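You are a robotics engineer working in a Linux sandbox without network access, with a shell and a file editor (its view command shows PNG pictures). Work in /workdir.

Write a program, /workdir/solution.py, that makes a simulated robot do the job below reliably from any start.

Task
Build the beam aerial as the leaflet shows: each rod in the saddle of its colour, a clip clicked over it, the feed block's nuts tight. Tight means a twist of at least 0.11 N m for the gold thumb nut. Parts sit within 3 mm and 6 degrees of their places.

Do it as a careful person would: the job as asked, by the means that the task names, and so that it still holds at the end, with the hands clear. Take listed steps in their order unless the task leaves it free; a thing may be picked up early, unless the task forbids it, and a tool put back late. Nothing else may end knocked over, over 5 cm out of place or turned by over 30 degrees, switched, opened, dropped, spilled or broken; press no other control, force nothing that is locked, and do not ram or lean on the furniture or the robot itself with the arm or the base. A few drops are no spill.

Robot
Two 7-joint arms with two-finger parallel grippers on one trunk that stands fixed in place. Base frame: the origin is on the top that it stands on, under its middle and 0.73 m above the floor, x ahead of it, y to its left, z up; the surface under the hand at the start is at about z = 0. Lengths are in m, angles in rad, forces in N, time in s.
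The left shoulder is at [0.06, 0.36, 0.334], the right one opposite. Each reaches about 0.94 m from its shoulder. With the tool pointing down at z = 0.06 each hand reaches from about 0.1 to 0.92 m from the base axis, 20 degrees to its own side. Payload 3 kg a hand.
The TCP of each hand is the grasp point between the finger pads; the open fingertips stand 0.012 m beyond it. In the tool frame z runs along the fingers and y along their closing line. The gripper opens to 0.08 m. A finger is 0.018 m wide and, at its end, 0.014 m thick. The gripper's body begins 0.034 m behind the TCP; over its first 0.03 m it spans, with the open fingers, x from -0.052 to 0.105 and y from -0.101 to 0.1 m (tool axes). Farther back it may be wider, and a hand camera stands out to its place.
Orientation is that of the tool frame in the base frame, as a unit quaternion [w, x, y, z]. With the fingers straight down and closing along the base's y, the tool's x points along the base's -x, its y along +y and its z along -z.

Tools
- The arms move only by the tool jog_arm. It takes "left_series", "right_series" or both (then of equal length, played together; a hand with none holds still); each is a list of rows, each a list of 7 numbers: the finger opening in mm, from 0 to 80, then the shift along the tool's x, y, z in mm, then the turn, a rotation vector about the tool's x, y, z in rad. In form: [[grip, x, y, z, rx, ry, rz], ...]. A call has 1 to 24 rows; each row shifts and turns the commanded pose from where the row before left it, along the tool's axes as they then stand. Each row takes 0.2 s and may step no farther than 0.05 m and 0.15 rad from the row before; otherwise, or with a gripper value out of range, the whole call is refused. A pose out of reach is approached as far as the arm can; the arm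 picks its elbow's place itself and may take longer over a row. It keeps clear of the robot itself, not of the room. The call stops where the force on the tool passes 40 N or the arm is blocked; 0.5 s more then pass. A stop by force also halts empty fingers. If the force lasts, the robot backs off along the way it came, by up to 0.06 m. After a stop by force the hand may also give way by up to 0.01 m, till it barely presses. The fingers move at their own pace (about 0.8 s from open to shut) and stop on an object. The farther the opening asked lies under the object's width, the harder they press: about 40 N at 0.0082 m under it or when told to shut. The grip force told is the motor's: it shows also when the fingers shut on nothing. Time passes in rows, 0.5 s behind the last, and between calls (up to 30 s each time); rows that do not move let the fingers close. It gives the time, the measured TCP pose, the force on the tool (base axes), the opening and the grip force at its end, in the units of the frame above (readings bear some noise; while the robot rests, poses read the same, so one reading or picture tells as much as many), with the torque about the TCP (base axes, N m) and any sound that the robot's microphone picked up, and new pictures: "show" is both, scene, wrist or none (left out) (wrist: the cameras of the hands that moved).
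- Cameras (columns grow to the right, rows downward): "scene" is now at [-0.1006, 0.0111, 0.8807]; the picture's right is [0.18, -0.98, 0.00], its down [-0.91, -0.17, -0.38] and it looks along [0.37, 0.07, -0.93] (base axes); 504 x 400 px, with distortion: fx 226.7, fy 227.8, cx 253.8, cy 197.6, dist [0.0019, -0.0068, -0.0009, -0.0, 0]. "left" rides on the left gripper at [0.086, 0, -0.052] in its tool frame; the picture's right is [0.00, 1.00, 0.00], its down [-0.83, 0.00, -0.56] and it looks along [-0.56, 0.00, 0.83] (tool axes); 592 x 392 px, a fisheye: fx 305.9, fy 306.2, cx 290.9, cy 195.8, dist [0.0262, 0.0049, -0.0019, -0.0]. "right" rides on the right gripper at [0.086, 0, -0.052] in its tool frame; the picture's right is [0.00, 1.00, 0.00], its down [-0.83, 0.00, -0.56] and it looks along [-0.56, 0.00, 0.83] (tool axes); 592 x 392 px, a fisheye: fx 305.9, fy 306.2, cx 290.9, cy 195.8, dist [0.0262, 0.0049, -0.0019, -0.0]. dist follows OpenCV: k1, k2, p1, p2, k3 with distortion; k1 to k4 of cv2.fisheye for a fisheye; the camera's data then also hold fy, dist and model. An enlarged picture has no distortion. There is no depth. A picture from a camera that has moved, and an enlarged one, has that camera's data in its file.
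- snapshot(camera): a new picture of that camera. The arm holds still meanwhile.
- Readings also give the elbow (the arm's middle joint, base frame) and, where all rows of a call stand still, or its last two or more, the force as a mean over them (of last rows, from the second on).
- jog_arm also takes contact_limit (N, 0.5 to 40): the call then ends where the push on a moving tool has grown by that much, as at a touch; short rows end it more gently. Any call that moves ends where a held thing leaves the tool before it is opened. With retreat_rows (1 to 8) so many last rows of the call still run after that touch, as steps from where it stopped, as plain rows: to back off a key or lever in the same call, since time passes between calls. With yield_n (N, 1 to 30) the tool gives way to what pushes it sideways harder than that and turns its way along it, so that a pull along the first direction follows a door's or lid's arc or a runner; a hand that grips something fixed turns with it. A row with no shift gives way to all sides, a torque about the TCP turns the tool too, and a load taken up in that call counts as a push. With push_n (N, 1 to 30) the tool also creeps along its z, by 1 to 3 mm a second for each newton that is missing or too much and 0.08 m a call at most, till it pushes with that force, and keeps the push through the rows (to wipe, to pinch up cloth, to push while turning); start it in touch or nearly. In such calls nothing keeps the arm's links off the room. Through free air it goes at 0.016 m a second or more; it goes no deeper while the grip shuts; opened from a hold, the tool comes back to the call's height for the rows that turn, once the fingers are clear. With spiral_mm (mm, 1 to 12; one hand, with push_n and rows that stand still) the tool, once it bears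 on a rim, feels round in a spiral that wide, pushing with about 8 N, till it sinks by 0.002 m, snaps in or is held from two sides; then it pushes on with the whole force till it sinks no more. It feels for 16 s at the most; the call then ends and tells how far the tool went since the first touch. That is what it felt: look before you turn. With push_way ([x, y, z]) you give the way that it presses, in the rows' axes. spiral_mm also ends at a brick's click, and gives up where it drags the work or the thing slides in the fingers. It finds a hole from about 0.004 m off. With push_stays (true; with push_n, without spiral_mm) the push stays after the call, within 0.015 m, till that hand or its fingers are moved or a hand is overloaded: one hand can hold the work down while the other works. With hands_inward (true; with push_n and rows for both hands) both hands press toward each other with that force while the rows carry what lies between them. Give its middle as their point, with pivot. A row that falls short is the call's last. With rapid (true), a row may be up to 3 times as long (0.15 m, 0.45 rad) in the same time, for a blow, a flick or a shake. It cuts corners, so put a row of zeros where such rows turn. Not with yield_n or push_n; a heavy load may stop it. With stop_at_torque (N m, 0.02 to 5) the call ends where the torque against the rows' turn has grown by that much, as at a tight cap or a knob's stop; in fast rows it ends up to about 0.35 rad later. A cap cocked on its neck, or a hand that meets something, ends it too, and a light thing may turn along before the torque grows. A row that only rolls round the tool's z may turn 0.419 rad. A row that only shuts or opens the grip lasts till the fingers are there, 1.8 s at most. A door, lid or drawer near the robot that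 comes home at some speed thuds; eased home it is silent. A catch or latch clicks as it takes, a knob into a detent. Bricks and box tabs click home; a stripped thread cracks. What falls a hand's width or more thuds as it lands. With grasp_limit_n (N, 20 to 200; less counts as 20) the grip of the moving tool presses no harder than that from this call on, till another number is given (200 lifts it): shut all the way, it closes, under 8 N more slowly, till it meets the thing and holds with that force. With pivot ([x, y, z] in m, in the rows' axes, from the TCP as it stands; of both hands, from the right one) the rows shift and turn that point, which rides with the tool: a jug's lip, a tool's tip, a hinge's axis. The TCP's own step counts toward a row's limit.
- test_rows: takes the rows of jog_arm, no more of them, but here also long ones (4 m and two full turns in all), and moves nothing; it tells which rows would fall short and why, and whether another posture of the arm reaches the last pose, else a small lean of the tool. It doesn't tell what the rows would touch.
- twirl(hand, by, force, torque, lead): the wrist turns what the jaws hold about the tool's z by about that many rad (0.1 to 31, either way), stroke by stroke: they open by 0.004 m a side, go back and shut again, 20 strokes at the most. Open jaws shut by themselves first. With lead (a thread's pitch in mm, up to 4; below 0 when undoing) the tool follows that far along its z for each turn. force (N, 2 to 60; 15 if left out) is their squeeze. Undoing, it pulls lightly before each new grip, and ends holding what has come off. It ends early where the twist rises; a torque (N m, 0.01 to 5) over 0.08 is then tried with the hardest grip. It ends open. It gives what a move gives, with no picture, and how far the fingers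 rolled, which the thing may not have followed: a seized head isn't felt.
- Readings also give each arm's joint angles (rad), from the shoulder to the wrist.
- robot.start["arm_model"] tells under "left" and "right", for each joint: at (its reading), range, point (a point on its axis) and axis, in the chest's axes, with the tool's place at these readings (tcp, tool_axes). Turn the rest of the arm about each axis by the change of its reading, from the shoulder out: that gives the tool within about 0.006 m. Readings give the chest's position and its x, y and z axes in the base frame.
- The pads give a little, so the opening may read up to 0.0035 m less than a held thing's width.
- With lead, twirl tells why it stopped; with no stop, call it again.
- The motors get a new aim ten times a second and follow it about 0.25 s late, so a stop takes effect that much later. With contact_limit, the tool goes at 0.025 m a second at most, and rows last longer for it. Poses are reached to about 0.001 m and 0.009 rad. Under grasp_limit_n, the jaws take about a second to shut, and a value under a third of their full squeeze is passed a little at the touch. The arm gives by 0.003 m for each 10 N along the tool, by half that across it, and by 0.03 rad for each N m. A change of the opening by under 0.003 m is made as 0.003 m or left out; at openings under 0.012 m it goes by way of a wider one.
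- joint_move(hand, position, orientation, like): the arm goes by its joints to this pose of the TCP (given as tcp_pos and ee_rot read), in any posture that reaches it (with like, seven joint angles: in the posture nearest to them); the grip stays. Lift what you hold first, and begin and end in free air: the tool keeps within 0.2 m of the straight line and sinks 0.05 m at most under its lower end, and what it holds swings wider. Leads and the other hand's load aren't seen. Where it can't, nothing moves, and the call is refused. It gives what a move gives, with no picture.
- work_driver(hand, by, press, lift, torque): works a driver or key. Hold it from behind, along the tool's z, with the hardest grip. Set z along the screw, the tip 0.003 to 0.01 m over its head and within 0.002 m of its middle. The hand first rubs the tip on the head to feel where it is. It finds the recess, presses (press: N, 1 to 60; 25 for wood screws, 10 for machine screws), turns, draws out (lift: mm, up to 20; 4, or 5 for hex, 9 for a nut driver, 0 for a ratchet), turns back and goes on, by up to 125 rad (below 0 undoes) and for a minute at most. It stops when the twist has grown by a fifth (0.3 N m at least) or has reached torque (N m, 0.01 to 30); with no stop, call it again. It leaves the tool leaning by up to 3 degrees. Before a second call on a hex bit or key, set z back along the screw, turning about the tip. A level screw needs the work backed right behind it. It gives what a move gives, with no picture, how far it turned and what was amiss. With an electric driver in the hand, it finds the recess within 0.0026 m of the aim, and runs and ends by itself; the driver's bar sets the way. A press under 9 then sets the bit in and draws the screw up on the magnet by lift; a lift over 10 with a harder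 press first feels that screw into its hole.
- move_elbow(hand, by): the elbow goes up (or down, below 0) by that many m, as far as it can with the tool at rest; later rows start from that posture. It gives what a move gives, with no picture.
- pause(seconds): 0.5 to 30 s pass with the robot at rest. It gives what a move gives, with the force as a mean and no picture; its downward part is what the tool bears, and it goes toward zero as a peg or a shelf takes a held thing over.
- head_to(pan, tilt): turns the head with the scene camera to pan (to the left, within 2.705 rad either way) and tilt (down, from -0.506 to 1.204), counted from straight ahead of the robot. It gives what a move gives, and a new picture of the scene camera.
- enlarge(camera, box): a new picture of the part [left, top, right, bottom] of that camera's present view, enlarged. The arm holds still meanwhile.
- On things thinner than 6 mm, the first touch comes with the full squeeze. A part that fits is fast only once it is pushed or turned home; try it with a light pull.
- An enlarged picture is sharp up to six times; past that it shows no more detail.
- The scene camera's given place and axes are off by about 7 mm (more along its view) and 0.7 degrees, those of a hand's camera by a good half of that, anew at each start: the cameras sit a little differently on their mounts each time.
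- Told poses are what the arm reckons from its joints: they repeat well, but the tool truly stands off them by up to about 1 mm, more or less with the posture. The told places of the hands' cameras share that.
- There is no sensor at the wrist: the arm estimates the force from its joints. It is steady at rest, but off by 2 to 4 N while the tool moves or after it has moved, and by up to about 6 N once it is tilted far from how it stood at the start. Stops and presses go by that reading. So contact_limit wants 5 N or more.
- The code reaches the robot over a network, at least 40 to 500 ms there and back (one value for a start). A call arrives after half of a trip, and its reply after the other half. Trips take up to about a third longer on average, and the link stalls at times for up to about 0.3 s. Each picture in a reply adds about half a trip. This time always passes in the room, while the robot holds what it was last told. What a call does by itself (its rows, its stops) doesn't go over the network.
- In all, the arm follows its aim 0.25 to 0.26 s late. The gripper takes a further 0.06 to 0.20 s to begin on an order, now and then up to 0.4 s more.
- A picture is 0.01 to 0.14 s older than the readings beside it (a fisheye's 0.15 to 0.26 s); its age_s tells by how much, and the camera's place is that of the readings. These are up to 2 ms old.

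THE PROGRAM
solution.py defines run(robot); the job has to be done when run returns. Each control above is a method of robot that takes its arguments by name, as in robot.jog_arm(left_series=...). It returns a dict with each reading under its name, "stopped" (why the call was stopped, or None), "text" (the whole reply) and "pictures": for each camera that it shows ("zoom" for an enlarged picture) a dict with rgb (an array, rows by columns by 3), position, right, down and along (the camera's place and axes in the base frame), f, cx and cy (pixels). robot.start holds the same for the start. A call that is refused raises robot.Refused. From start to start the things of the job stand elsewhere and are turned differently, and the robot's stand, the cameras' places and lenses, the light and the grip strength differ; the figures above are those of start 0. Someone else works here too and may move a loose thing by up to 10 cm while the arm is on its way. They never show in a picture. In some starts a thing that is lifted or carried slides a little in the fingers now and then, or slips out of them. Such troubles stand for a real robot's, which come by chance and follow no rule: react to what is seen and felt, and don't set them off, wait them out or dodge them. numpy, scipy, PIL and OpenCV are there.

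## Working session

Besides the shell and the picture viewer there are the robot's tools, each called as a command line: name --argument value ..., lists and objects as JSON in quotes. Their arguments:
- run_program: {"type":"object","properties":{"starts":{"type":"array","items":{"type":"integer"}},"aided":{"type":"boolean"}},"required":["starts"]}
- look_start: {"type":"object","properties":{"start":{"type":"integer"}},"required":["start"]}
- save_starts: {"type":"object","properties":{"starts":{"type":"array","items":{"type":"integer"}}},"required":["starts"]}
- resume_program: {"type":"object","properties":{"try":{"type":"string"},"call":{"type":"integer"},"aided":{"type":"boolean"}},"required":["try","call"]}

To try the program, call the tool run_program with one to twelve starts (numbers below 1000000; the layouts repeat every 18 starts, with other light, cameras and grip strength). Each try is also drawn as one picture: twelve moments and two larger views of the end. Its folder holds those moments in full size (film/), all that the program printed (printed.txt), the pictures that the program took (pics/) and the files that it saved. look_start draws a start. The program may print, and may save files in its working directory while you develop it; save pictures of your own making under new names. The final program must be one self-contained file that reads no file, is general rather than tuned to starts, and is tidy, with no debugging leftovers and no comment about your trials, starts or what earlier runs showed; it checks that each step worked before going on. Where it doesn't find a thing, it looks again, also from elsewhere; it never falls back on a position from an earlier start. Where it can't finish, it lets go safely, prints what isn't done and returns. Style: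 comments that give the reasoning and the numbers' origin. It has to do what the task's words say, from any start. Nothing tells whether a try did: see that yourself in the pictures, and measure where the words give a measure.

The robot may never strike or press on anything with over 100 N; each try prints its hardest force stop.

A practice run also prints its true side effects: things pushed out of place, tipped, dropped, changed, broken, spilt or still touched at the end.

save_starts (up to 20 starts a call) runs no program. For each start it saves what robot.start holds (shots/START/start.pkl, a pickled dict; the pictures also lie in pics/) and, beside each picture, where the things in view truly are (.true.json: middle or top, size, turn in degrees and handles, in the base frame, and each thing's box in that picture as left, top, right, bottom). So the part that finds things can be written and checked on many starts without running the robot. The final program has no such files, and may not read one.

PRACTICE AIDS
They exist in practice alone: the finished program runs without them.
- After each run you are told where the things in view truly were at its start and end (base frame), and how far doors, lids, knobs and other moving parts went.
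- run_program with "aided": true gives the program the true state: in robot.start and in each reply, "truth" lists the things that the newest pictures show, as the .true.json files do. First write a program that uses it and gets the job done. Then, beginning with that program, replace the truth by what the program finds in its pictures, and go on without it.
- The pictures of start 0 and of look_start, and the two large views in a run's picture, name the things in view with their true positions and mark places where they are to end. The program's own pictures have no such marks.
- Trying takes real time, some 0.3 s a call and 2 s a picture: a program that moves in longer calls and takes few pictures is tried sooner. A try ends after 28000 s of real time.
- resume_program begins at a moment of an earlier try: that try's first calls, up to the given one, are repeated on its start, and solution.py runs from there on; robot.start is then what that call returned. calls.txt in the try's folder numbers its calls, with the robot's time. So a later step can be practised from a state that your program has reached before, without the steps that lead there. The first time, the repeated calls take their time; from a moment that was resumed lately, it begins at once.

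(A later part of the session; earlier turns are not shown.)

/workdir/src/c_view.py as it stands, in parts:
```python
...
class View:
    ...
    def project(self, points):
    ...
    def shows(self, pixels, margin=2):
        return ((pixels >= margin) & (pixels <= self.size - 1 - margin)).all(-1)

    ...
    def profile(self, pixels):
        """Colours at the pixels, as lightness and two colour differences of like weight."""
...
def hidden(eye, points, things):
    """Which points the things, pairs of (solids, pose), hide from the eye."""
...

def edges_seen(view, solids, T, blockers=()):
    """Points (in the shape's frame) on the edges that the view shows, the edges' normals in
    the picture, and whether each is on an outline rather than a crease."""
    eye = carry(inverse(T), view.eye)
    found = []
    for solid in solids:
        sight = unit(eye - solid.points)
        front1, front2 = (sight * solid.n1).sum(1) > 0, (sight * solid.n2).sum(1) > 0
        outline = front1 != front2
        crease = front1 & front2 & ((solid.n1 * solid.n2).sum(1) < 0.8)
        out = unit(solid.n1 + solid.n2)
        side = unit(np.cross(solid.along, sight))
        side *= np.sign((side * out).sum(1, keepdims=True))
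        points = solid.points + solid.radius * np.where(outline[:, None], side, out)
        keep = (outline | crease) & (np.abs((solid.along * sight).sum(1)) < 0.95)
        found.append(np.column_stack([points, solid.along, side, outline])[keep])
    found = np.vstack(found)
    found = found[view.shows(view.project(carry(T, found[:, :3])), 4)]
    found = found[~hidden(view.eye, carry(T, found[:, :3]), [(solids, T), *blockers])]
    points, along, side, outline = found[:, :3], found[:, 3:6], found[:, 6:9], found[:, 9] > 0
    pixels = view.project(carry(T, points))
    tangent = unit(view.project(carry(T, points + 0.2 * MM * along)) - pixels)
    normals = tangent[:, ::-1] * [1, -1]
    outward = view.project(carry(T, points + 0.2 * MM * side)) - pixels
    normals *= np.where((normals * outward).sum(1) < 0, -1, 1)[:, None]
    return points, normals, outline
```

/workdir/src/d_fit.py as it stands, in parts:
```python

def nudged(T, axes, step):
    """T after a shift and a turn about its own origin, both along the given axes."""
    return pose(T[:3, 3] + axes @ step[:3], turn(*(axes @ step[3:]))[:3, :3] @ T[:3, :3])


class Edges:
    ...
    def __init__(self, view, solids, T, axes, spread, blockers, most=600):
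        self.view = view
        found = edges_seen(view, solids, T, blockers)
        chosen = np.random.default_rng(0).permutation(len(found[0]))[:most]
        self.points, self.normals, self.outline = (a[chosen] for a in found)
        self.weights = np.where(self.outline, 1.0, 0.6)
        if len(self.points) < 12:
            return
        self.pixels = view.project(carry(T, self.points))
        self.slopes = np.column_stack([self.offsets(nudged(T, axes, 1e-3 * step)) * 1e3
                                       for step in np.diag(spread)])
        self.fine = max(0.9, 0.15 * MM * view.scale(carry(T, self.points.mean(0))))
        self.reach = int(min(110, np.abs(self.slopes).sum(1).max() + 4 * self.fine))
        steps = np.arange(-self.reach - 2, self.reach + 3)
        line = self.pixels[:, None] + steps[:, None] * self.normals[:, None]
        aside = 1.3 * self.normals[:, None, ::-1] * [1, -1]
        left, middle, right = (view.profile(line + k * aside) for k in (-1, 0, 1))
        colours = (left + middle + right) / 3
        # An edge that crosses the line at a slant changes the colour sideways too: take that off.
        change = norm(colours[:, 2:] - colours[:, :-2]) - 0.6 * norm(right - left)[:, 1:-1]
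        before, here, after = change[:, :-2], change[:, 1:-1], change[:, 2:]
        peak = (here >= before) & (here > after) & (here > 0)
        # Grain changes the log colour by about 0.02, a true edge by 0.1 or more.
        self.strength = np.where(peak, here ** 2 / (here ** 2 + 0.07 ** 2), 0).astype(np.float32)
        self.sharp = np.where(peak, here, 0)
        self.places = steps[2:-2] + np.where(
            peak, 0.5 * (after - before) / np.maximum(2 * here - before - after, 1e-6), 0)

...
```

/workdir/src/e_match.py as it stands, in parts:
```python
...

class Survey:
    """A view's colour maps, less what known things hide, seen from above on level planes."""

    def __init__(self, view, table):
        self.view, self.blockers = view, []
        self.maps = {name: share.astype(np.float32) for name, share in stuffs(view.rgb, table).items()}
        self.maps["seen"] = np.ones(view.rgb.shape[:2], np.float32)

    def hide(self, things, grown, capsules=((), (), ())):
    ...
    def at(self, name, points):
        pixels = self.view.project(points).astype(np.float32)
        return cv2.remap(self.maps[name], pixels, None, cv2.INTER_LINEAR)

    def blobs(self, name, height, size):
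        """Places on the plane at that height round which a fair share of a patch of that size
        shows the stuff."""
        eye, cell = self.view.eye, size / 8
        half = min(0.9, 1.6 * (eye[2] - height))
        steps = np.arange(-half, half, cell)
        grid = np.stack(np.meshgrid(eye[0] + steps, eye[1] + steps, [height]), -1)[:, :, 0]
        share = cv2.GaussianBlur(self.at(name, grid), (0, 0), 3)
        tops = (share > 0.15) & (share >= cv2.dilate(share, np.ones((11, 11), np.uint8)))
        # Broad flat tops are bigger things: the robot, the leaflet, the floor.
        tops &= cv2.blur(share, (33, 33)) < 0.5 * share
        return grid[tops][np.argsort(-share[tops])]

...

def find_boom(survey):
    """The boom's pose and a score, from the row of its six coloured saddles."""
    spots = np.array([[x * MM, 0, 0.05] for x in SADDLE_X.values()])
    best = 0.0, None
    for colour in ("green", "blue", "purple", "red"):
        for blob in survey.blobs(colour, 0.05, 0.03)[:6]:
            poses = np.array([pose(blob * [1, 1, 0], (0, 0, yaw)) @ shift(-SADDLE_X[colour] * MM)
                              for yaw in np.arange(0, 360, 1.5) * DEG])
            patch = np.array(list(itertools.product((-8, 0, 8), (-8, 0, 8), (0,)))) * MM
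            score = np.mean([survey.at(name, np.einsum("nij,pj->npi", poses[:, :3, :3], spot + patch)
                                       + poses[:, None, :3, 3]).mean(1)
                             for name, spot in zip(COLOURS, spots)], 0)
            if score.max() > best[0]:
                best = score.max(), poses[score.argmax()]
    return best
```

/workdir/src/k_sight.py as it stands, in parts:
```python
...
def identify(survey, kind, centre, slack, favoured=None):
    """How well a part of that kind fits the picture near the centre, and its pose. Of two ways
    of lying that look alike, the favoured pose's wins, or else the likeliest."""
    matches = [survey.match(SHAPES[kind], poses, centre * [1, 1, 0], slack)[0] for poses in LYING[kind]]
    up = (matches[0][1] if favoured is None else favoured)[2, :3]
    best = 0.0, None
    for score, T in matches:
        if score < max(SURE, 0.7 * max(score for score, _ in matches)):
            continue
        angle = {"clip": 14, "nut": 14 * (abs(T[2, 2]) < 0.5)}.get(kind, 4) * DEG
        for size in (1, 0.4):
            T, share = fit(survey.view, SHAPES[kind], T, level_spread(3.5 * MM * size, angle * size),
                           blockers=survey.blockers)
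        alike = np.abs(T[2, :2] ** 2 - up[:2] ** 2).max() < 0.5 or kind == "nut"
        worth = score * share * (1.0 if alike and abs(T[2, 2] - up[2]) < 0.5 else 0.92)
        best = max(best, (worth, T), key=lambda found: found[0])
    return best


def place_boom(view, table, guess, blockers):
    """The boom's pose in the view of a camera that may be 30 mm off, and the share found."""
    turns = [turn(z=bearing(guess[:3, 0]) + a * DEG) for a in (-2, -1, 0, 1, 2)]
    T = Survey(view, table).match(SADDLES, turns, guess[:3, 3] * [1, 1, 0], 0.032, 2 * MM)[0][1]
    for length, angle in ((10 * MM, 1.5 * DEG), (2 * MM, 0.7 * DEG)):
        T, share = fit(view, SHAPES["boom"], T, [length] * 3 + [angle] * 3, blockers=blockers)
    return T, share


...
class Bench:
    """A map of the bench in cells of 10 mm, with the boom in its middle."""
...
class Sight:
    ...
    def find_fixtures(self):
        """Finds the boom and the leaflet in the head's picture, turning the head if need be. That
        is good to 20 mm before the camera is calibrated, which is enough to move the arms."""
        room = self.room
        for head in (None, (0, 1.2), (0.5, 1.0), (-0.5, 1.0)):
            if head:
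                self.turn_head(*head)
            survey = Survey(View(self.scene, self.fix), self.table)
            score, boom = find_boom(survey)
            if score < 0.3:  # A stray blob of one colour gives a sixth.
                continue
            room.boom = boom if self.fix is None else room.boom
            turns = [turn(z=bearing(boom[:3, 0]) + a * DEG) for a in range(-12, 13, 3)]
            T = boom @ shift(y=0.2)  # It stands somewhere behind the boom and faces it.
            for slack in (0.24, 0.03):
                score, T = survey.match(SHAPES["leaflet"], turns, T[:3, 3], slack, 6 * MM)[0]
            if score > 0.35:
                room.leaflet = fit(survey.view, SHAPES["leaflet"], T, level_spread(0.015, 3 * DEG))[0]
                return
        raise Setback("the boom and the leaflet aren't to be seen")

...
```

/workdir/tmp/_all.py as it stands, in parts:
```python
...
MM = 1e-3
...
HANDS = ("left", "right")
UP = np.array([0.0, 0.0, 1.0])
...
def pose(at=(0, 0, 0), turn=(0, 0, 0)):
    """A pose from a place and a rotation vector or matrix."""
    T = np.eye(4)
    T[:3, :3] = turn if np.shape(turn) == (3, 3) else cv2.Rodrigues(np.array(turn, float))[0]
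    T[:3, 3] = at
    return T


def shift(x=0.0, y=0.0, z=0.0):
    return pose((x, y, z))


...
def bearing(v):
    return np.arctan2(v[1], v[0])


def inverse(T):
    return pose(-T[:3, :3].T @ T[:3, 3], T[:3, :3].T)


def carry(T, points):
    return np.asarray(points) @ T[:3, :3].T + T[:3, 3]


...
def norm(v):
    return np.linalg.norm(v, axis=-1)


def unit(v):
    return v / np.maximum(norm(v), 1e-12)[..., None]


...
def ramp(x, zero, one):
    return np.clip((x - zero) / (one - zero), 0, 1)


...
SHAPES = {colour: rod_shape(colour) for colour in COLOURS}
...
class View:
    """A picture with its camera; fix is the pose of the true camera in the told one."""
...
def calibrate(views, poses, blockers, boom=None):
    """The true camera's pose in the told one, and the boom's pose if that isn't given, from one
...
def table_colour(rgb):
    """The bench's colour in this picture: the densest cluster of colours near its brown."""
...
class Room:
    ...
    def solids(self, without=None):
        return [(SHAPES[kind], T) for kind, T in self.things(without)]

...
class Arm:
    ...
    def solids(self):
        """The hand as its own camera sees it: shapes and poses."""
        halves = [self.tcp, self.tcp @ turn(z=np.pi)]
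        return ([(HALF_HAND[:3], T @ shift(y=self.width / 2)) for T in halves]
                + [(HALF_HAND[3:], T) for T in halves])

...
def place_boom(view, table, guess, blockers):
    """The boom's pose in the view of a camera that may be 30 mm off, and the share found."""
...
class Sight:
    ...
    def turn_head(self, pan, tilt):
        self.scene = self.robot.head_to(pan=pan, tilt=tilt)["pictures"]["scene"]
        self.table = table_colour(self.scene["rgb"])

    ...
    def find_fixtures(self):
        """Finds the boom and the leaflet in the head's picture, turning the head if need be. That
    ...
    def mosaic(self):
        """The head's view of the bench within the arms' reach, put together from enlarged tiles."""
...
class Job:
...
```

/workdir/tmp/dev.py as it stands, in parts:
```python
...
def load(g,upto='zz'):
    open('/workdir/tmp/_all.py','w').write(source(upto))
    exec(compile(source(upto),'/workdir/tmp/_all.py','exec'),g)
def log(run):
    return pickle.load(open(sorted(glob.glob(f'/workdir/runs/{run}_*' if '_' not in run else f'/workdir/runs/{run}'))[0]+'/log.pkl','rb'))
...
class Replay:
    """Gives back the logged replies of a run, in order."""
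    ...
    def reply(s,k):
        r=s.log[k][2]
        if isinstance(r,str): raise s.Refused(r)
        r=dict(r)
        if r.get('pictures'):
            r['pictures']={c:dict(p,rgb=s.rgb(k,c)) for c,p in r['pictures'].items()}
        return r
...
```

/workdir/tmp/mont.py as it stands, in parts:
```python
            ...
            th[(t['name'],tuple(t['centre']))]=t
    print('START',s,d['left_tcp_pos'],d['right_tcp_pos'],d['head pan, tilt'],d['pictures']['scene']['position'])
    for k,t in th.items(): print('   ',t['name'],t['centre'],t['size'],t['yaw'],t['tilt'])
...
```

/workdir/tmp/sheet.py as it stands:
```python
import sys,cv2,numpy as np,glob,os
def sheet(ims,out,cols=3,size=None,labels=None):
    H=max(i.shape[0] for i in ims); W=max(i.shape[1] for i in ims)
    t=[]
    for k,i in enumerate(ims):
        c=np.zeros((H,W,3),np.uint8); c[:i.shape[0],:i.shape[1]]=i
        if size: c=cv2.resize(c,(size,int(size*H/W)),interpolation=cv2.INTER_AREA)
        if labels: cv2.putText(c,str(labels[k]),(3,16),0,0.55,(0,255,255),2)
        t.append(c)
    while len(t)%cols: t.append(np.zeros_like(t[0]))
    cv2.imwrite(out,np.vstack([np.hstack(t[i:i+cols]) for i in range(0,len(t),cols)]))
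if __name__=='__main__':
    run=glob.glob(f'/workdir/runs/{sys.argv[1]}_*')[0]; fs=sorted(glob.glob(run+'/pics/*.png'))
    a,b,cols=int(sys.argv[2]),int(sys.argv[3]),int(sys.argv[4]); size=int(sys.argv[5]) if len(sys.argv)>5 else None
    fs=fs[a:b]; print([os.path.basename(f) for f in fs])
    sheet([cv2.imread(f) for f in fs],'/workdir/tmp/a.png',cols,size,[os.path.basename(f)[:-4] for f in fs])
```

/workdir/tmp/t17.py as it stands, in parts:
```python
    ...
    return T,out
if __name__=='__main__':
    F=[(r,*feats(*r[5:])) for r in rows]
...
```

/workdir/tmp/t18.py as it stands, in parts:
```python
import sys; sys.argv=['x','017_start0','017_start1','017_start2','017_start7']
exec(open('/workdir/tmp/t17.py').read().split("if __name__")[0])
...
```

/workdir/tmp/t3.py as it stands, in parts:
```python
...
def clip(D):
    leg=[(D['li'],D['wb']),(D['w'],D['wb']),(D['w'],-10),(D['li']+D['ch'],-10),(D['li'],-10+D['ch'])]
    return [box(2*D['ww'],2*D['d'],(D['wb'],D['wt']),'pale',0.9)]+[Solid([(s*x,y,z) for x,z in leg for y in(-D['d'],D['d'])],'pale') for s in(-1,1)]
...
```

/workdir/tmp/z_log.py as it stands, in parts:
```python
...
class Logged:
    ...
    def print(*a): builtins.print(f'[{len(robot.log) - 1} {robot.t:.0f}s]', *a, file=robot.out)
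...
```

View /workdir/tmp/a.png

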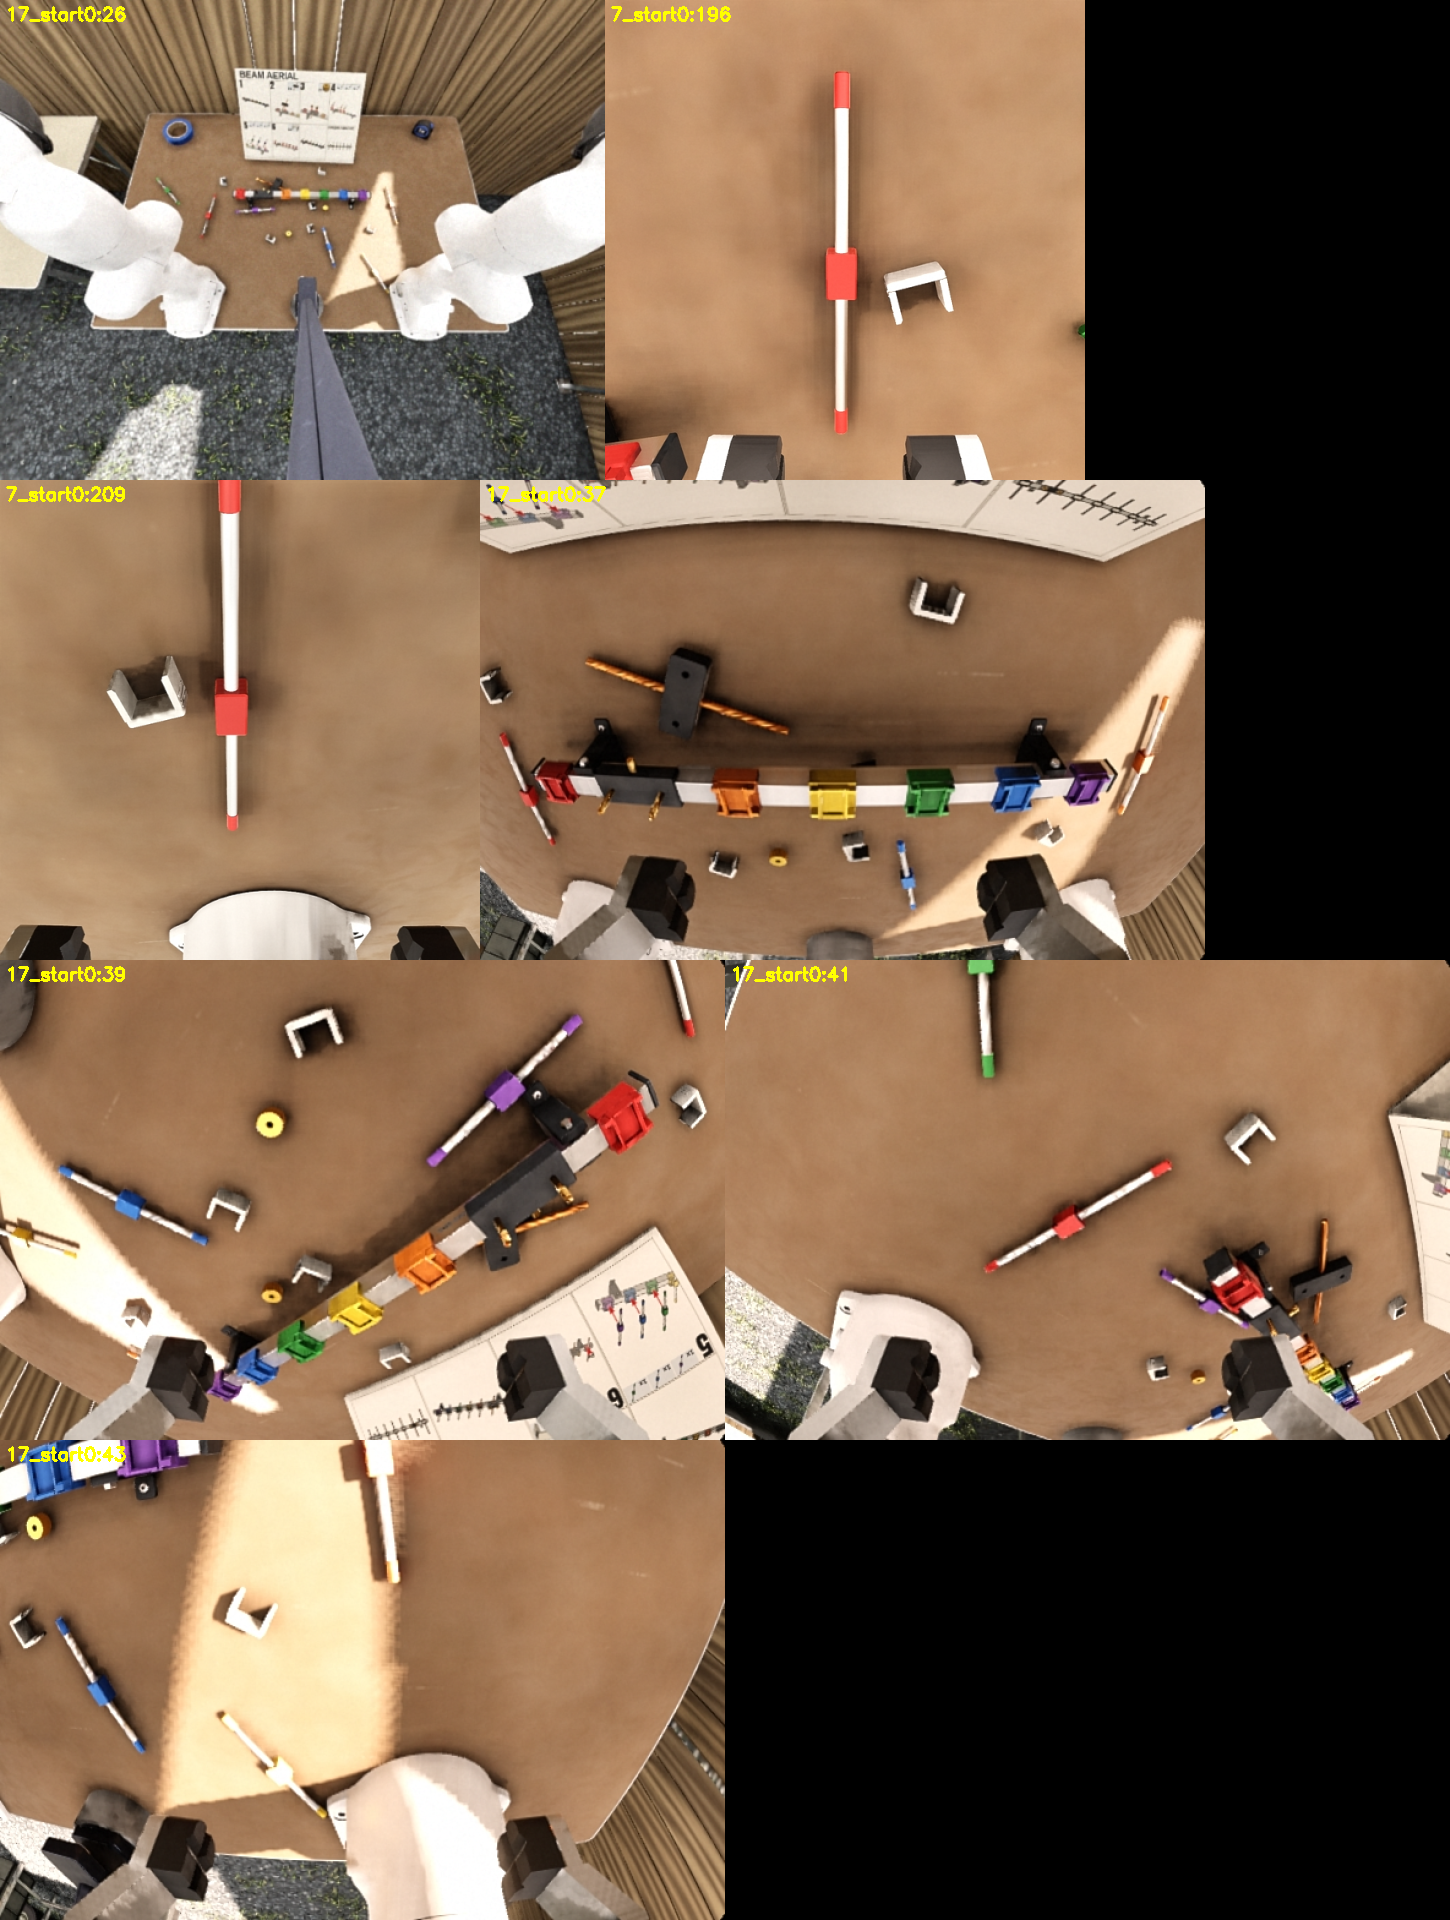

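```bash
cd /workdir; python3 - <<'E'
import sys; sys.path.insert(0,'tmp')
from dev import *
ns=sorted(int(n) for n in os.listdir('shots'))
ims=[]
for n in ns:
    im=pickle.load(open(f'shots/{n}/start.pkl','rb'))['pictures']['scene']['rgb'][60:300,70:440,::-1]
    ims.append(im)
sheet(ims,'tmp/a.png',6,260,ns)
E
```

```text
(no output)
```

View /workdir/tmp/a.png

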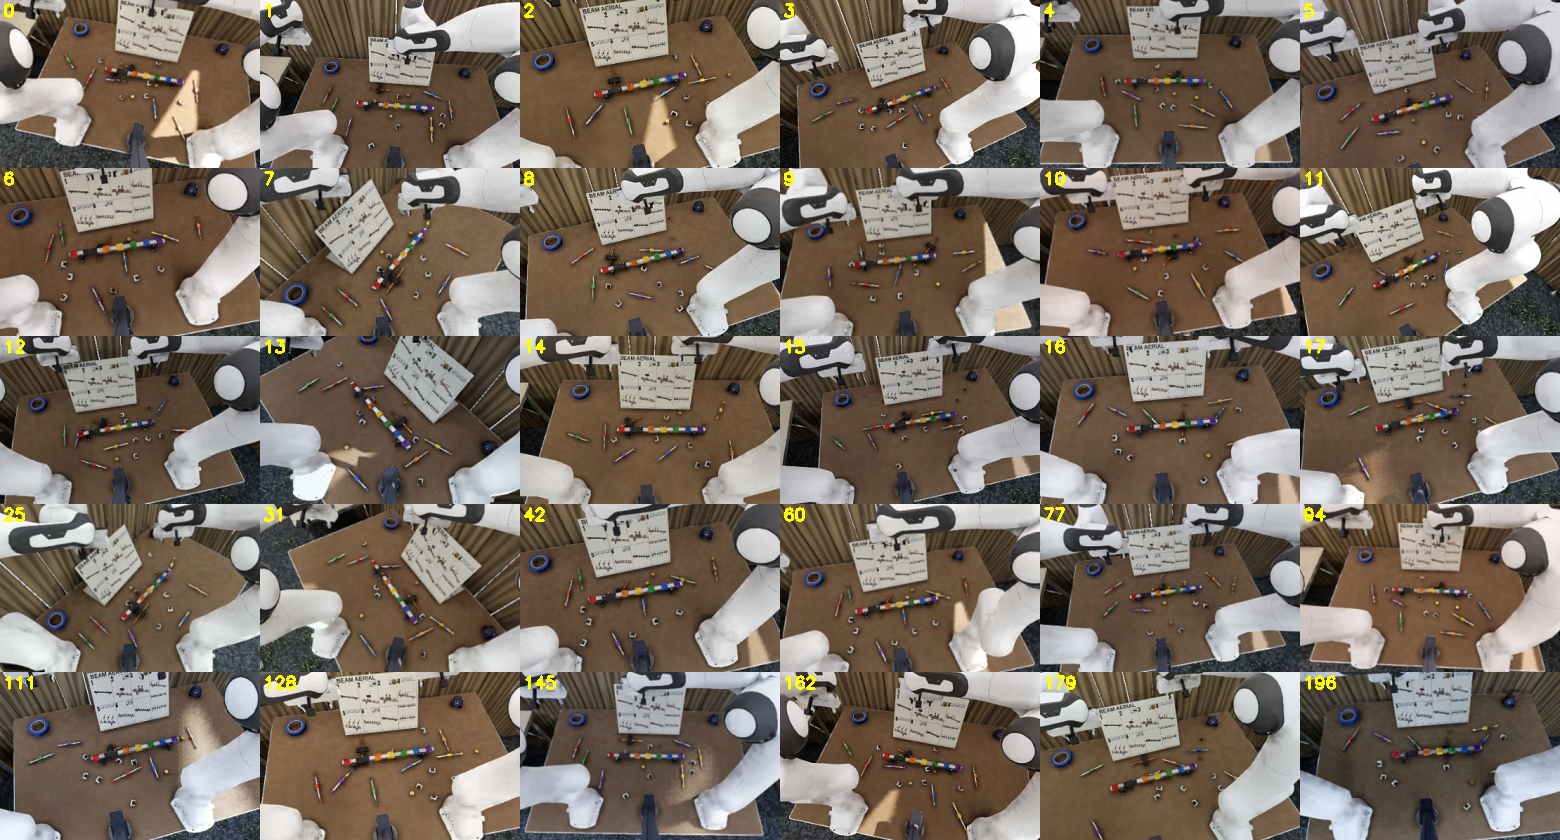

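```bash
cd /workdir; export OMP_NUM_THREADS=1 OPENBLAS_NUM_THREADS=1; cat > tmp/states.py <<'E'
"""Replays a run's preparation to get calibrations, and saves its mosaics and hand views."""
import sys; sys.path.insert(0,'/workdir/tmp')
from dev import *
load(globals())
def build(run):
    R=Replay(run); job=Job(R); L=R.log; S=job.sight
    heads=[k for k,(n,a,r) in enumerate(L) if n=='head_to']
    S.scene=R.reply(heads[0])['pictures']['scene']; S.table=table_colour(S.scene['rgb']); S.find_fixtures()
    seen={h:[] for h in HANDS}; arms=dict(zip(HANDS,job.arms)); views=[]
    def note(k):
        r=L[k][2]
        if not isinstance(r,str) and 'left_tcp_pos' in r:
            for a in job.arms: a.note(r)
    for k in range(heads[1]):
        note(k)
        if L[k][0]=='enlarge' and L[k][1]['camera'] in HANDS:
            a=arms[L[k][1]['camera']]; v=View(R.reply(k)['pictures']['zoom']); a.table=table_colour(v.rgb)
            T,sh=place_boom(v,a.table,job.room.boom,a.solids())
            if sh>0.4: seen[a.hand].append((v,T,a.solids()))
    for a in job.arms: a.fix,a.boom=calibrate(*zip(*seen[a.hand]))
    mean=(job.arms[0].boom+job.arms[1].boom)/2; job.room.boom=pose(mean[:3,3]*[1,1,0],bearing(mean[:3,0])*UP)
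    R.k=heads[1]-1; S.turn_head(0,1.2); 
    # tiles
    k=heads[1]+1; tiles=[]
    while k<len(L) and L[k][0]=='enlarge' and L[k][1]['camera']=='scene': tiles.append(k); k+=1
    class Tiles:
        def enlarge(s,camera,box):
            k=min(tiles,key=lambda k:np.abs(np.array(L[k][1]['box'])-box).sum()); return R.reply(k)
    S.robot=Tiles(); view=S.mosaic()
    T,sh=place_boom(view,S.table,job.room.boom,[]); S.fix=calibrate([view],[T],[[]],job.room.boom)[0]; S.find_fixtures()
    return dict(run=run,boom=job.room.boom,leaflet=job.room.leaflet,fix={'scene':S.fix,**{a.hand:a.fix for a in job.arms}},table={'scene':S.table,**{a.hand:a.table for a in job.arms}},
        booms={a.hand:a.boom for a in job.arms},mosaic=view.picture,scene=S.scene,joints={a.hand:a.joints for a in job.arms},k=tiles[-1])
if __name__=='__main__':
    os.makedirs('tmp/st',exist_ok=True)
    for run in sys.argv[1:]:
        try: s=build(run)
        except Exception as e: print(run,'failed',repr(e)); continue
        pickle.dump(s,open(f'tmp/st/{run}.pkl','wb')); print(run,s['boom'][:3,3],s['mosaic']['rgb'].shape)
E
python3 tmp/states.py $(ls runs | grep "^017") & python3 tmp/states.py $(ls runs | grep "^016"); wait; python3 - <<'E'
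import sys; sys.path.insert(0,'tmp')
from dev import *
s=pickle.load(open('tmp/st/017_start0.pkl','rb')); im=s['mosaic']['rgb'][...,::-1]; h,w=im.shape[:2]
a=cv2.resize(im[int(h*.3):int(h*.98),int(w*.5):int(w*.8)],None,fx=1.5,fy=1.5,interpolation=cv2.INTER_CUBIC)
b=Replay('017_start0').reply(43)['pictures']; b=list(b.values())[0]['rgb'][0:340,100:360,::-1]; b=cv2.resize(b,None,fx=a.shape[0]/340,fy=a.shape[0]/340,interpolation=cv2.INTER_CUBIC)
cv2.imwrite('tmp/a.png',np.hstack([a,b[:a.shape[0]]]))
E
```

```text
016_start216 failed IndexError('list index out of range')
016_start219 failed IndexError('list index out of range')
016_start222 failed IndexError('list index out of range')
016_start223 failed IndexError('list index out of range')
016_start224 failed IndexError('list index out of range')
016_start226 failed IndexError('list index out of range')
016_start227 failed IndexError('list index out of range')
016_start228 failed IndexError('list index out of range')
016_start229 failed IndexError('list index out of range')
016_start232 failed IndexError('list index out of range')
017_start0 [0.38   0.0068 0.    ] (708, 1675, 3)
017_start1 [ 0.3308  0.0071 -0.    ] (649, 1596, 3)
017_start2 [ 0.3802 -0.0935 -0.    ] (857, 1992, 3)
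017_start7 [ 0.4047 -0.1493 -0.    ] (887, 1872, 3)
```

View /workdir/tmp/a.png

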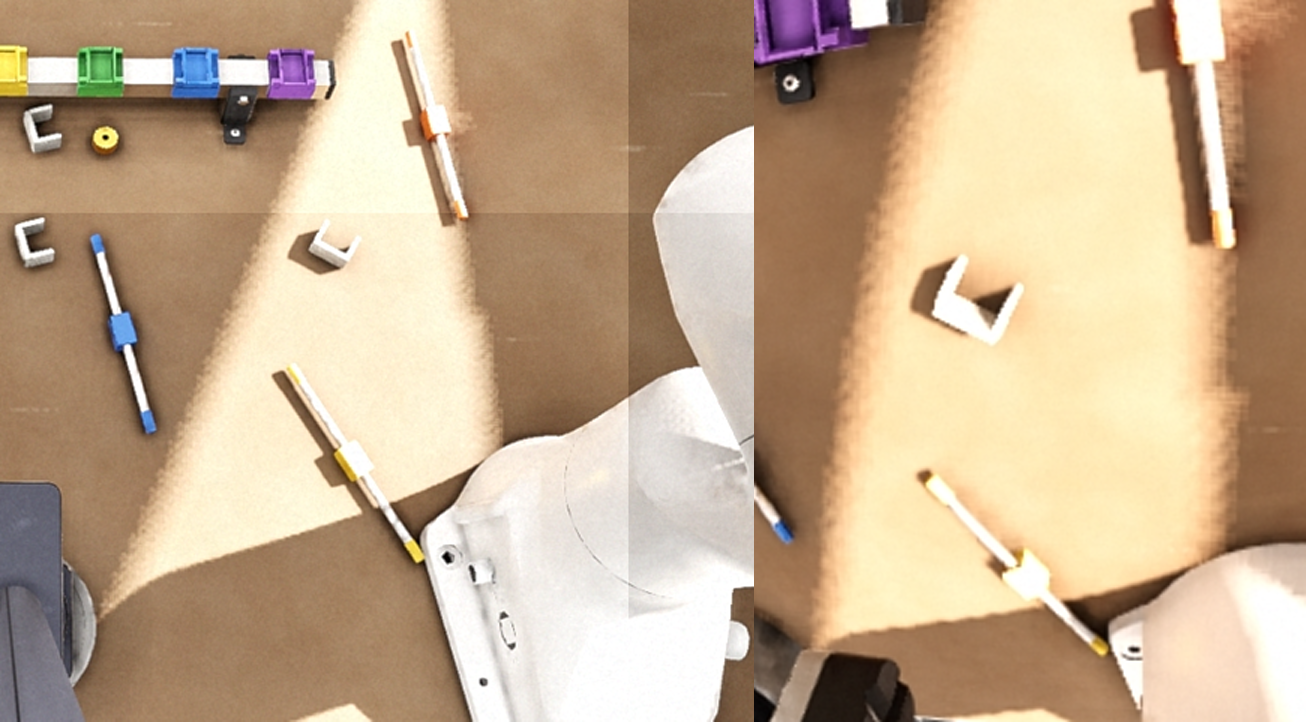

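```bash
cd /workdir; python3 - <<'E'
import re
p='src/c_view.py'; s=open(p).read()
old=s[s.index('def edges_seen('):]
new='''def edges_from(eye, solids, T, blockers=()):
    """Points on the shape's edges that are in sight from the eye, the edges' directions, the way
    out across them (all in the shape's frame), and which are on an outline, not a crease."""
    own_eye, found = carry(inverse(T), eye), []
    for solid in solids:
        sight = unit(own_eye - solid.points)
        front1, front2 = (sight * solid.n1).sum(1) > 0, (sight * solid.n2).sum(1) > 0
        outline = front1 != front2
        keep = outline | (front1 & front2 & ((solid.n1 * solid.n2).sum(1) < 0.8))
        keep &= np.abs((solid.along * sight).sum(1)) < 0.95
        found.append(np.column_stack([solid.points, solid.along, sight, solid.n1 + solid.n2, outline,
                                      np.full(len(keep), solid.radius)])[keep])
    points, along, sight, out, outline, radius = np.hsplit(np.vstack(found), [3, 6, 9, 12, 13])
    side = unit(np.cross(along, sight))
    side *= np.sign((side * out).sum(1, keepdims=True))
    points = points + radius * np.where(outline, side, unit(out))
    keep = ~hidden(eye, carry(T, points), [(solids, T), *blockers])
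    return points[keep], along[keep], side[keep], outline[keep, 0] > 0


def edges_seen(view, solids, T, blockers=()):
    """The points on edges that the view shows, the edges' normals in the picture, and which are
    on an outline."""
    found = edges_from(view.eye, solids, T, blockers)
    shown = view.shows(view.project(carry(T, found[0])), 4)
    points, along, side, outline = (column[shown] for column in found)
    pixels = view.project(carry(T, points))
    tangent = unit(view.project(carry(T, points + 0.2 * MM * along)) - pixels)
    normals = tangent[:, ::-1] * [1, -1]
    outward = view.project(carry(T, points + 0.2 * MM * side)) - pixels
    normals *= np.where((normals * outward).sum(1) < 0, -1, 1)[:, None]
    return points, normals, outline
'''
open(p,'w').write(s.replace(old,new))

p='src/e_match.py'; s=open(p).read()
old=s[s.index('    def blobs('):s.index('def find_boom')]
new='''    def slants(self, grid):
        """For a grid on a level plane, the picture's edges as complex numbers: up to 1 in size,
        at twice the angle of the edge's normal, so that dark to light counts as light to dark."""
        colours = self.view.profile(self.view.project(grid))
        down, right = np.gradient(colours, axis=(0, 1))
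        change = 2 * (right + 1j * down)
        seen = cv2.erode(self.at("seen", grid), np.ones((3, 3), np.uint8))
        return seen * (change ** 2).sum(2) / ((np.abs(change) ** 2).sum(2) + EDGE ** 2)

    def plane(self, height, cell):
        eye = self.view.eye
        return level_grid([*eye[:2], height], int(min(0.9, 1.6 * (eye[2] - height)) / cell), cell)

    def blobs(self, name, height, size):
        """Places on the plane at that height round which a fair share of a patch of that size
        shows the stuff."""
        grid = self.plane(height, size / 8)
        return peaks(grid, cv2.GaussianBlur(self.at(name, grid), (0, 0), 3), 0.15)

    def knots(self, height):
        """Places where edges of many directions meet, as at a part but not at a shadow's rim."""
        grid = self.plane(height, 1.5 * MM)
        slants = self.slants(grid)
        total, real, imaginary = (cv2.GaussianBlur(part.astype(np.float32), (0, 0), 5)
                                  for part in (np.abs(slants), slants.real, slants.imag))
        return peaks(grid, total - np.hypot(real, imaginary), 0.12)

    def onto(self, level, points):
        """Where the eye sees the points on the plane at that height."""
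        rays = points - self.view.eye
        return self.view.eye + rays * ((level - self.view.eye[2]) / rays[:, 2:])

    def match(self, solids, poses, centre, slack, cell=MM):
        """Tries each pose, given about the centre, shifted level by up to slack. Gives the best
        with its score: 1 where each stuff fills its outline and ends there."""
        patch, rim = Patch(solids, poses, centre, slack, cell), 4
        names = sorted({solid.stuff for solid in solids} & set(self.maps))
        maps = {name: self.at(name, patch.grid).ravel() for name in [*names, "seen"]}

        def share(name, mask):
            cells = patch.cells(np.argwhere(mask)[:, ::-1])
            seen = maps["seen"][cells].sum(1)
            return maps[name][cells].sum(1) / (seen + 1), seen / max(1, cells.shape[1])

        def scores(T):
            masks = {name: np.zeros((2 * patch.half + 1,) * 2, np.uint8) for name in names}
            for solid in solids:
                if solid.stuff in masks:
                    corners = patch.index(self.onto(patch.level, carry(T, solid.hull)))
                    outline = cv2.convexHull((8 * corners).astype(np.int32))
                    cv2.fillConvexPoly(masks[solid.stuff], outline, 1, shift=3)
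            score = 0
            for name, mask in masks.items():
                ring = cv2.dilate(mask, np.ones((2 * rim + 1,) * 2, np.uint8)) - mask
                (inside, seen), (outside, _) = share(name, mask), share(name, ring)
                # What is mostly hidden can't vouch for much.
                score += (inside - outside) * ramp(seen, 0.1, 0.6) / len(masks)
            return score

        return patch.best(scores)

    def trace(self, solids, poses, centre, slack):
        """As match, but scored by the edges alone. These last where the sun bleaches a colour
        or a face lies in deep shade."""
        patch = Patch(solids, poses, centre, slack, MM)
        slants, shown = self.slants(patch.grid).ravel(), self.at("seen", patch.grid).ravel()

        def scores(T):
            points, along = edges_from(self.view.eye, solids, T)[:2]
            here, ahead = (self.onto(patch.level, carry(T, points + k * MM * along)) for k in (0, 1))
            normals = np.exp(-2j * bearing((ahead - here).T))[::patch.stride(points)]
            cells = patch.cells(np.rint(patch.index(here)).astype(int))
            seen = shown[cells].mean(1)
            return -(slants[cells] * normals).real.mean(1) / (seen + 0.01) * ramp(seen, 0.1, 0.6)

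        return patch.best(scores)

    def tint(self, kind, T, names):
        """For each stuff, the share of the part's coloured solids that shows it."""
        solids = [solid for solid in SHAPES[kind] if solid.stuff == SHAPES[kind][0].stuff]
        weights = np.random.default_rng(0).dirichlet(np.ones(2) / 2, 200)
        points = np.vstack([weights[:, :1] * s.hull[np.arange(200) % len(s.hull)]
                            + weights[:, 1:] * s.hull[np.arange(200) * 7 // 3 % len(s.hull)] for s in solids])
        points = carry(T, points)[None]
        return {name: self.at(name, points).sum() / (self.at("seen", points).sum() + 1) for name in names}


'''
s=s.replace(old,new)
s=s.replace('''class Survey:''','''def level_grid(centre, half, cell):
    steps = np.arange(-half, half + 1) * cell
    return np.stack(np.meshgrid(centre[0] + steps, centre[1] + steps, centre[2:]), -1)[:, :, 0]


def peaks(grid, share, least):
    """The places of a map's peaks, the highest first. Broad flat tops are left out: they are
    bigger things, such as the robot, the leaflet or the floor."""
    tops = (share > least) & (share >= cv2.dilate(share, np.ones((11, 11), np.uint8)))
    tops &= cv2.blur(share, (33, 33)) < 0.6 * share
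    return grid[tops][np.argsort(-share[tops])]


class Patch:
    """A level square through a shape, on which it is tried in several poses and shifts."""

    def __init__(self, solids, poses, centre, slack, cell):
        self.poses, self.cell = [pose(centre) @ T for T in poses], cell
        self.level = np.mean([T[2, 3] for T in self.poses])
        self.centre = np.array([*centre[:2], self.level])
        # Seen at a slant, the shape covers up to half as much again.
        self.half = int(1.5 * max(norm(solid.middle) + solid.reach for solid in solids) / cell) + 6
        self.spare = int(slack / cell)
        self.grid = level_grid(self.centre, self.half + self.spare, cell)
        steps = range(-self.spare, self.spare + 1, 1 + self.spare // 9)
        self.moves = np.array(list(itertools.product(steps, repeat=2)))

    def index(self, points):
        return ((points - self.centre)[:, :2] / self.cell + self.half).clip(0, 2 * self.half)

    @staticmethod
    def stride(points):
        return 1 + len(points) // 160

    def cells(self, indices):
        """For each shift, where some of these cells (column, row) lie in the flattened grid."""
        rows = np.array([1, len(self.grid)])
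        return (indices[::self.stride(indices)] @ rows)[None] + ((self.moves + self.spare) @ rows)[:, None]

    def best(self, scores):
        table = np.array([scores(T) for T in self.poses])
        k, move = np.unravel_index(table.argmax(), table.shape)
        return float(table.max()), shift(*self.moves[move] * self.cell) @ self.poses[k]


class Survey:''')
open(p,'w').write(s)
p='src/d_fit.py'; s=open(p).read()
s=s.replace('''        # Grain changes the log colour by about 0.02, a true edge by 0.1 or more.
''','').replace('here ** 2 + 0.07 ** 2','here ** 2 + EDGE ** 2')
s=s.replace('def nudged(','''EDGE = 0.07  # Grain changes the log colour by about 0.02, a true edge by 0.1 or more.


def nudged(''',1)
open(p,'w').write(s)
p='src/k_sight.py'; s=open(p).read()
s=s.replace('centre * [1, 1, 0], slack)[0] for poses','centre * [1, 1, 0], slack) for poses').replace('0.032, 2 * MM)[0][1]','0.032, 2 * MM)[1]').replace('slack, 6 * MM)[0]','slack, 6 * MM)')
open(p,'w').write(s)
E
cat > tmp/vis.py <<'E'
"""Rebuilds a job's state at a log entry, for vision tests."""
import sys; sys.path.insert(0,'/workdir/tmp')
from dev import *
load(globals())
LAY=pickle.load(open('/workdir/tmp/layouts.pkl','rb'))
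def state(run,k=None):
    s=pickle.load(open(f'/workdir/tmp/st/{run}.pkl','rb')); R=Replay(run); job=Job(R); S=job.sight
    job.room.boom,job.room.leaflet,S.fix,S.table,S.scene=s['boom'],s['leaflet'],s['fix']['scene'],s['table']['scene'],s['scene']
    k=k or s['k']
    r=next(r for n,a,r in R.log[k::-1] if not isinstance(r,str) and 'left_tcp_pos' in r)
    for a in job.arms: a.note(r); a.fix,a.table,a.boom=s['fix'][a.hand],s['table'][a.hand],s['booms'][a.hand]; a.aim=a.tcp
    S.bench=Bench(job.room)
    if k==s['k']: return job,View(s['mosaic'],S.fix),None
    arm=job.arms[HANDS.index(R.log[k][1]['camera'])]
    return job,View(list(R.reply(k)['pictures'].values())[0],arm.fix),arm
E
python3 - <<'E'
import pickle; L=pickle.load(open('/workdir/tmp/layouts.pkl','rb')); print(type(L), L[0] if not isinstance(L[0],dict) else {k:(v if k!='parts' else v[:2]) for k,v in L[0].items()})
E
sed -n 1,40p tmp/plan_test.py
```

```text
<class 'dict'> {'boom': array([[ 1.02841629e-04,  9.99999995e-01,  0.00000000e+00,
         3.77936632e-01],
       [-9.99999995e-01,  1.02841629e-04,  0.00000000e+00,
         8.64439018e-03],
       [ 0.00000000e+00,  0.00000000e+00,  1.00000000e+00,
         0.00000000e+00],
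       [ 0.00000000e+00,  0.00000000e+00,  0.00000000e+00,
         1.00000000e+00]]), 'parts': [('red', array([[ 0.15643447, -0.98768834,  0.        ,  0.312     ],
       [ 0.98768834,  0.15643447,  0.        ,  0.351     ],
       [ 0.        ,  0.        ,  1.        ,  0.007     ],
       [ 0.        ,  0.        ,  0.        ,  1.        ]])), ('orange', array([[ 0.15643447,  0.98768834,  0.        ,  0.364     ],
       [-0.98768834,  0.15643447,  0.        , -0.305     ],
       [ 0.        ,  0.        ,  1.        ,  0.007     ],
       [ 0.        ,  0.        ,  0.        ,  1.        ]]))], 'leaflet': array([[-0.0348995 ,  0.99939083,  0.        ,  0.648     ],
       [-0.99939083, -0.0348995 , -0.        ,  0.03      ],
       [-0.        ,  0.        ,  1.        ,  0.        ],
       [ 0.        ,  0.        ,  0.        ,  1.        ]])}
import sys; sys.path.insert(0,'/workdir/tmp')
from dev import *
load(globals(),'j')
LAY=pickle.load(open('tmp/layouts.pkl','rb'))
class Fake:
    class Refused(Exception): pass
    def __init__(s,n): s.start=pickle.load(open(f'shots/{n}/start.pkl','rb'))
def setup(n,L=None):
    robot=Fake(n); st=robot.start; L=L or LAY[n]
    chest=pose(st['chest position'],np.array(st['chest axes']).T)
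    room=Room({h:Chain(st['arm_model'][h],chest) for h in HANDS})
    arms=[Arm(robot,h,room) for h in HANDS]; arms[0].other,arms[1].other=arms[1],arms[0]
    room.boom=L['boom']; room.leaflet=L['leaflet']@shift(y=-0.095)
    room.parts=[Part(k,resting(k,T)) for k,T in L['parts']]
    for a in arms:
        side=np.sign(a.chain.shoulder[1])
        for az in (80,55,30,10,-10,-40):
            T=downward(a.chain.shoulder*[1,1,0]+[0.36*np.cos(az*DEG),side*0.36*np.sin(az*DEG),0.6],side*az*DEG+np.pi/2)
            if room.wall_gap(carry(T,hand_points(0.08))).min()<0.06: continue
            f=a.posture(T)
            if f: a.park=f[1]; break
        else: print('no park')
        a.az=az
    for a in arms: a.joints=a.park
    return room,arms
def spots_of(room):
    def spots(r,points=None):
        def ok(P):
            loc=carry(inverse(room.boom),P); yc=(inverse(room.boom)@room.leaflet)[0,3]
            return (room.wall_gap(P)>r)&(room.wall_gap(P)<0.83-r)&(np.abs(loc[:,0]-yc)<0.55)&(capsule_gap(P,*room.trunk)>r)&(LEAFLET_ROOM.gap(carry(inverse(room.leaflet),P))>r)
        if points is not None: return ok(points).all()
        g=np.array([(x,y,0) for x in np.arange(0,0.8,0.03) for y in np.arange(-0.75,0.75,0.03)])
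        return g[ok(g)]
    return spots
def play(n,L=None,verbose=True):
    room,arms=setup(n,L); spots=spots_of(room); out=[]; stats=dict(moves=0,cpu=0,vias=0,fail=0,travel=0)
    def travel(a,q):
        for arm,goal in((a.other,a.other.park),(a,q)):
            if np.abs(arm.joints-goal).max()>0.01:
                try: r=arm.route(goal)
```

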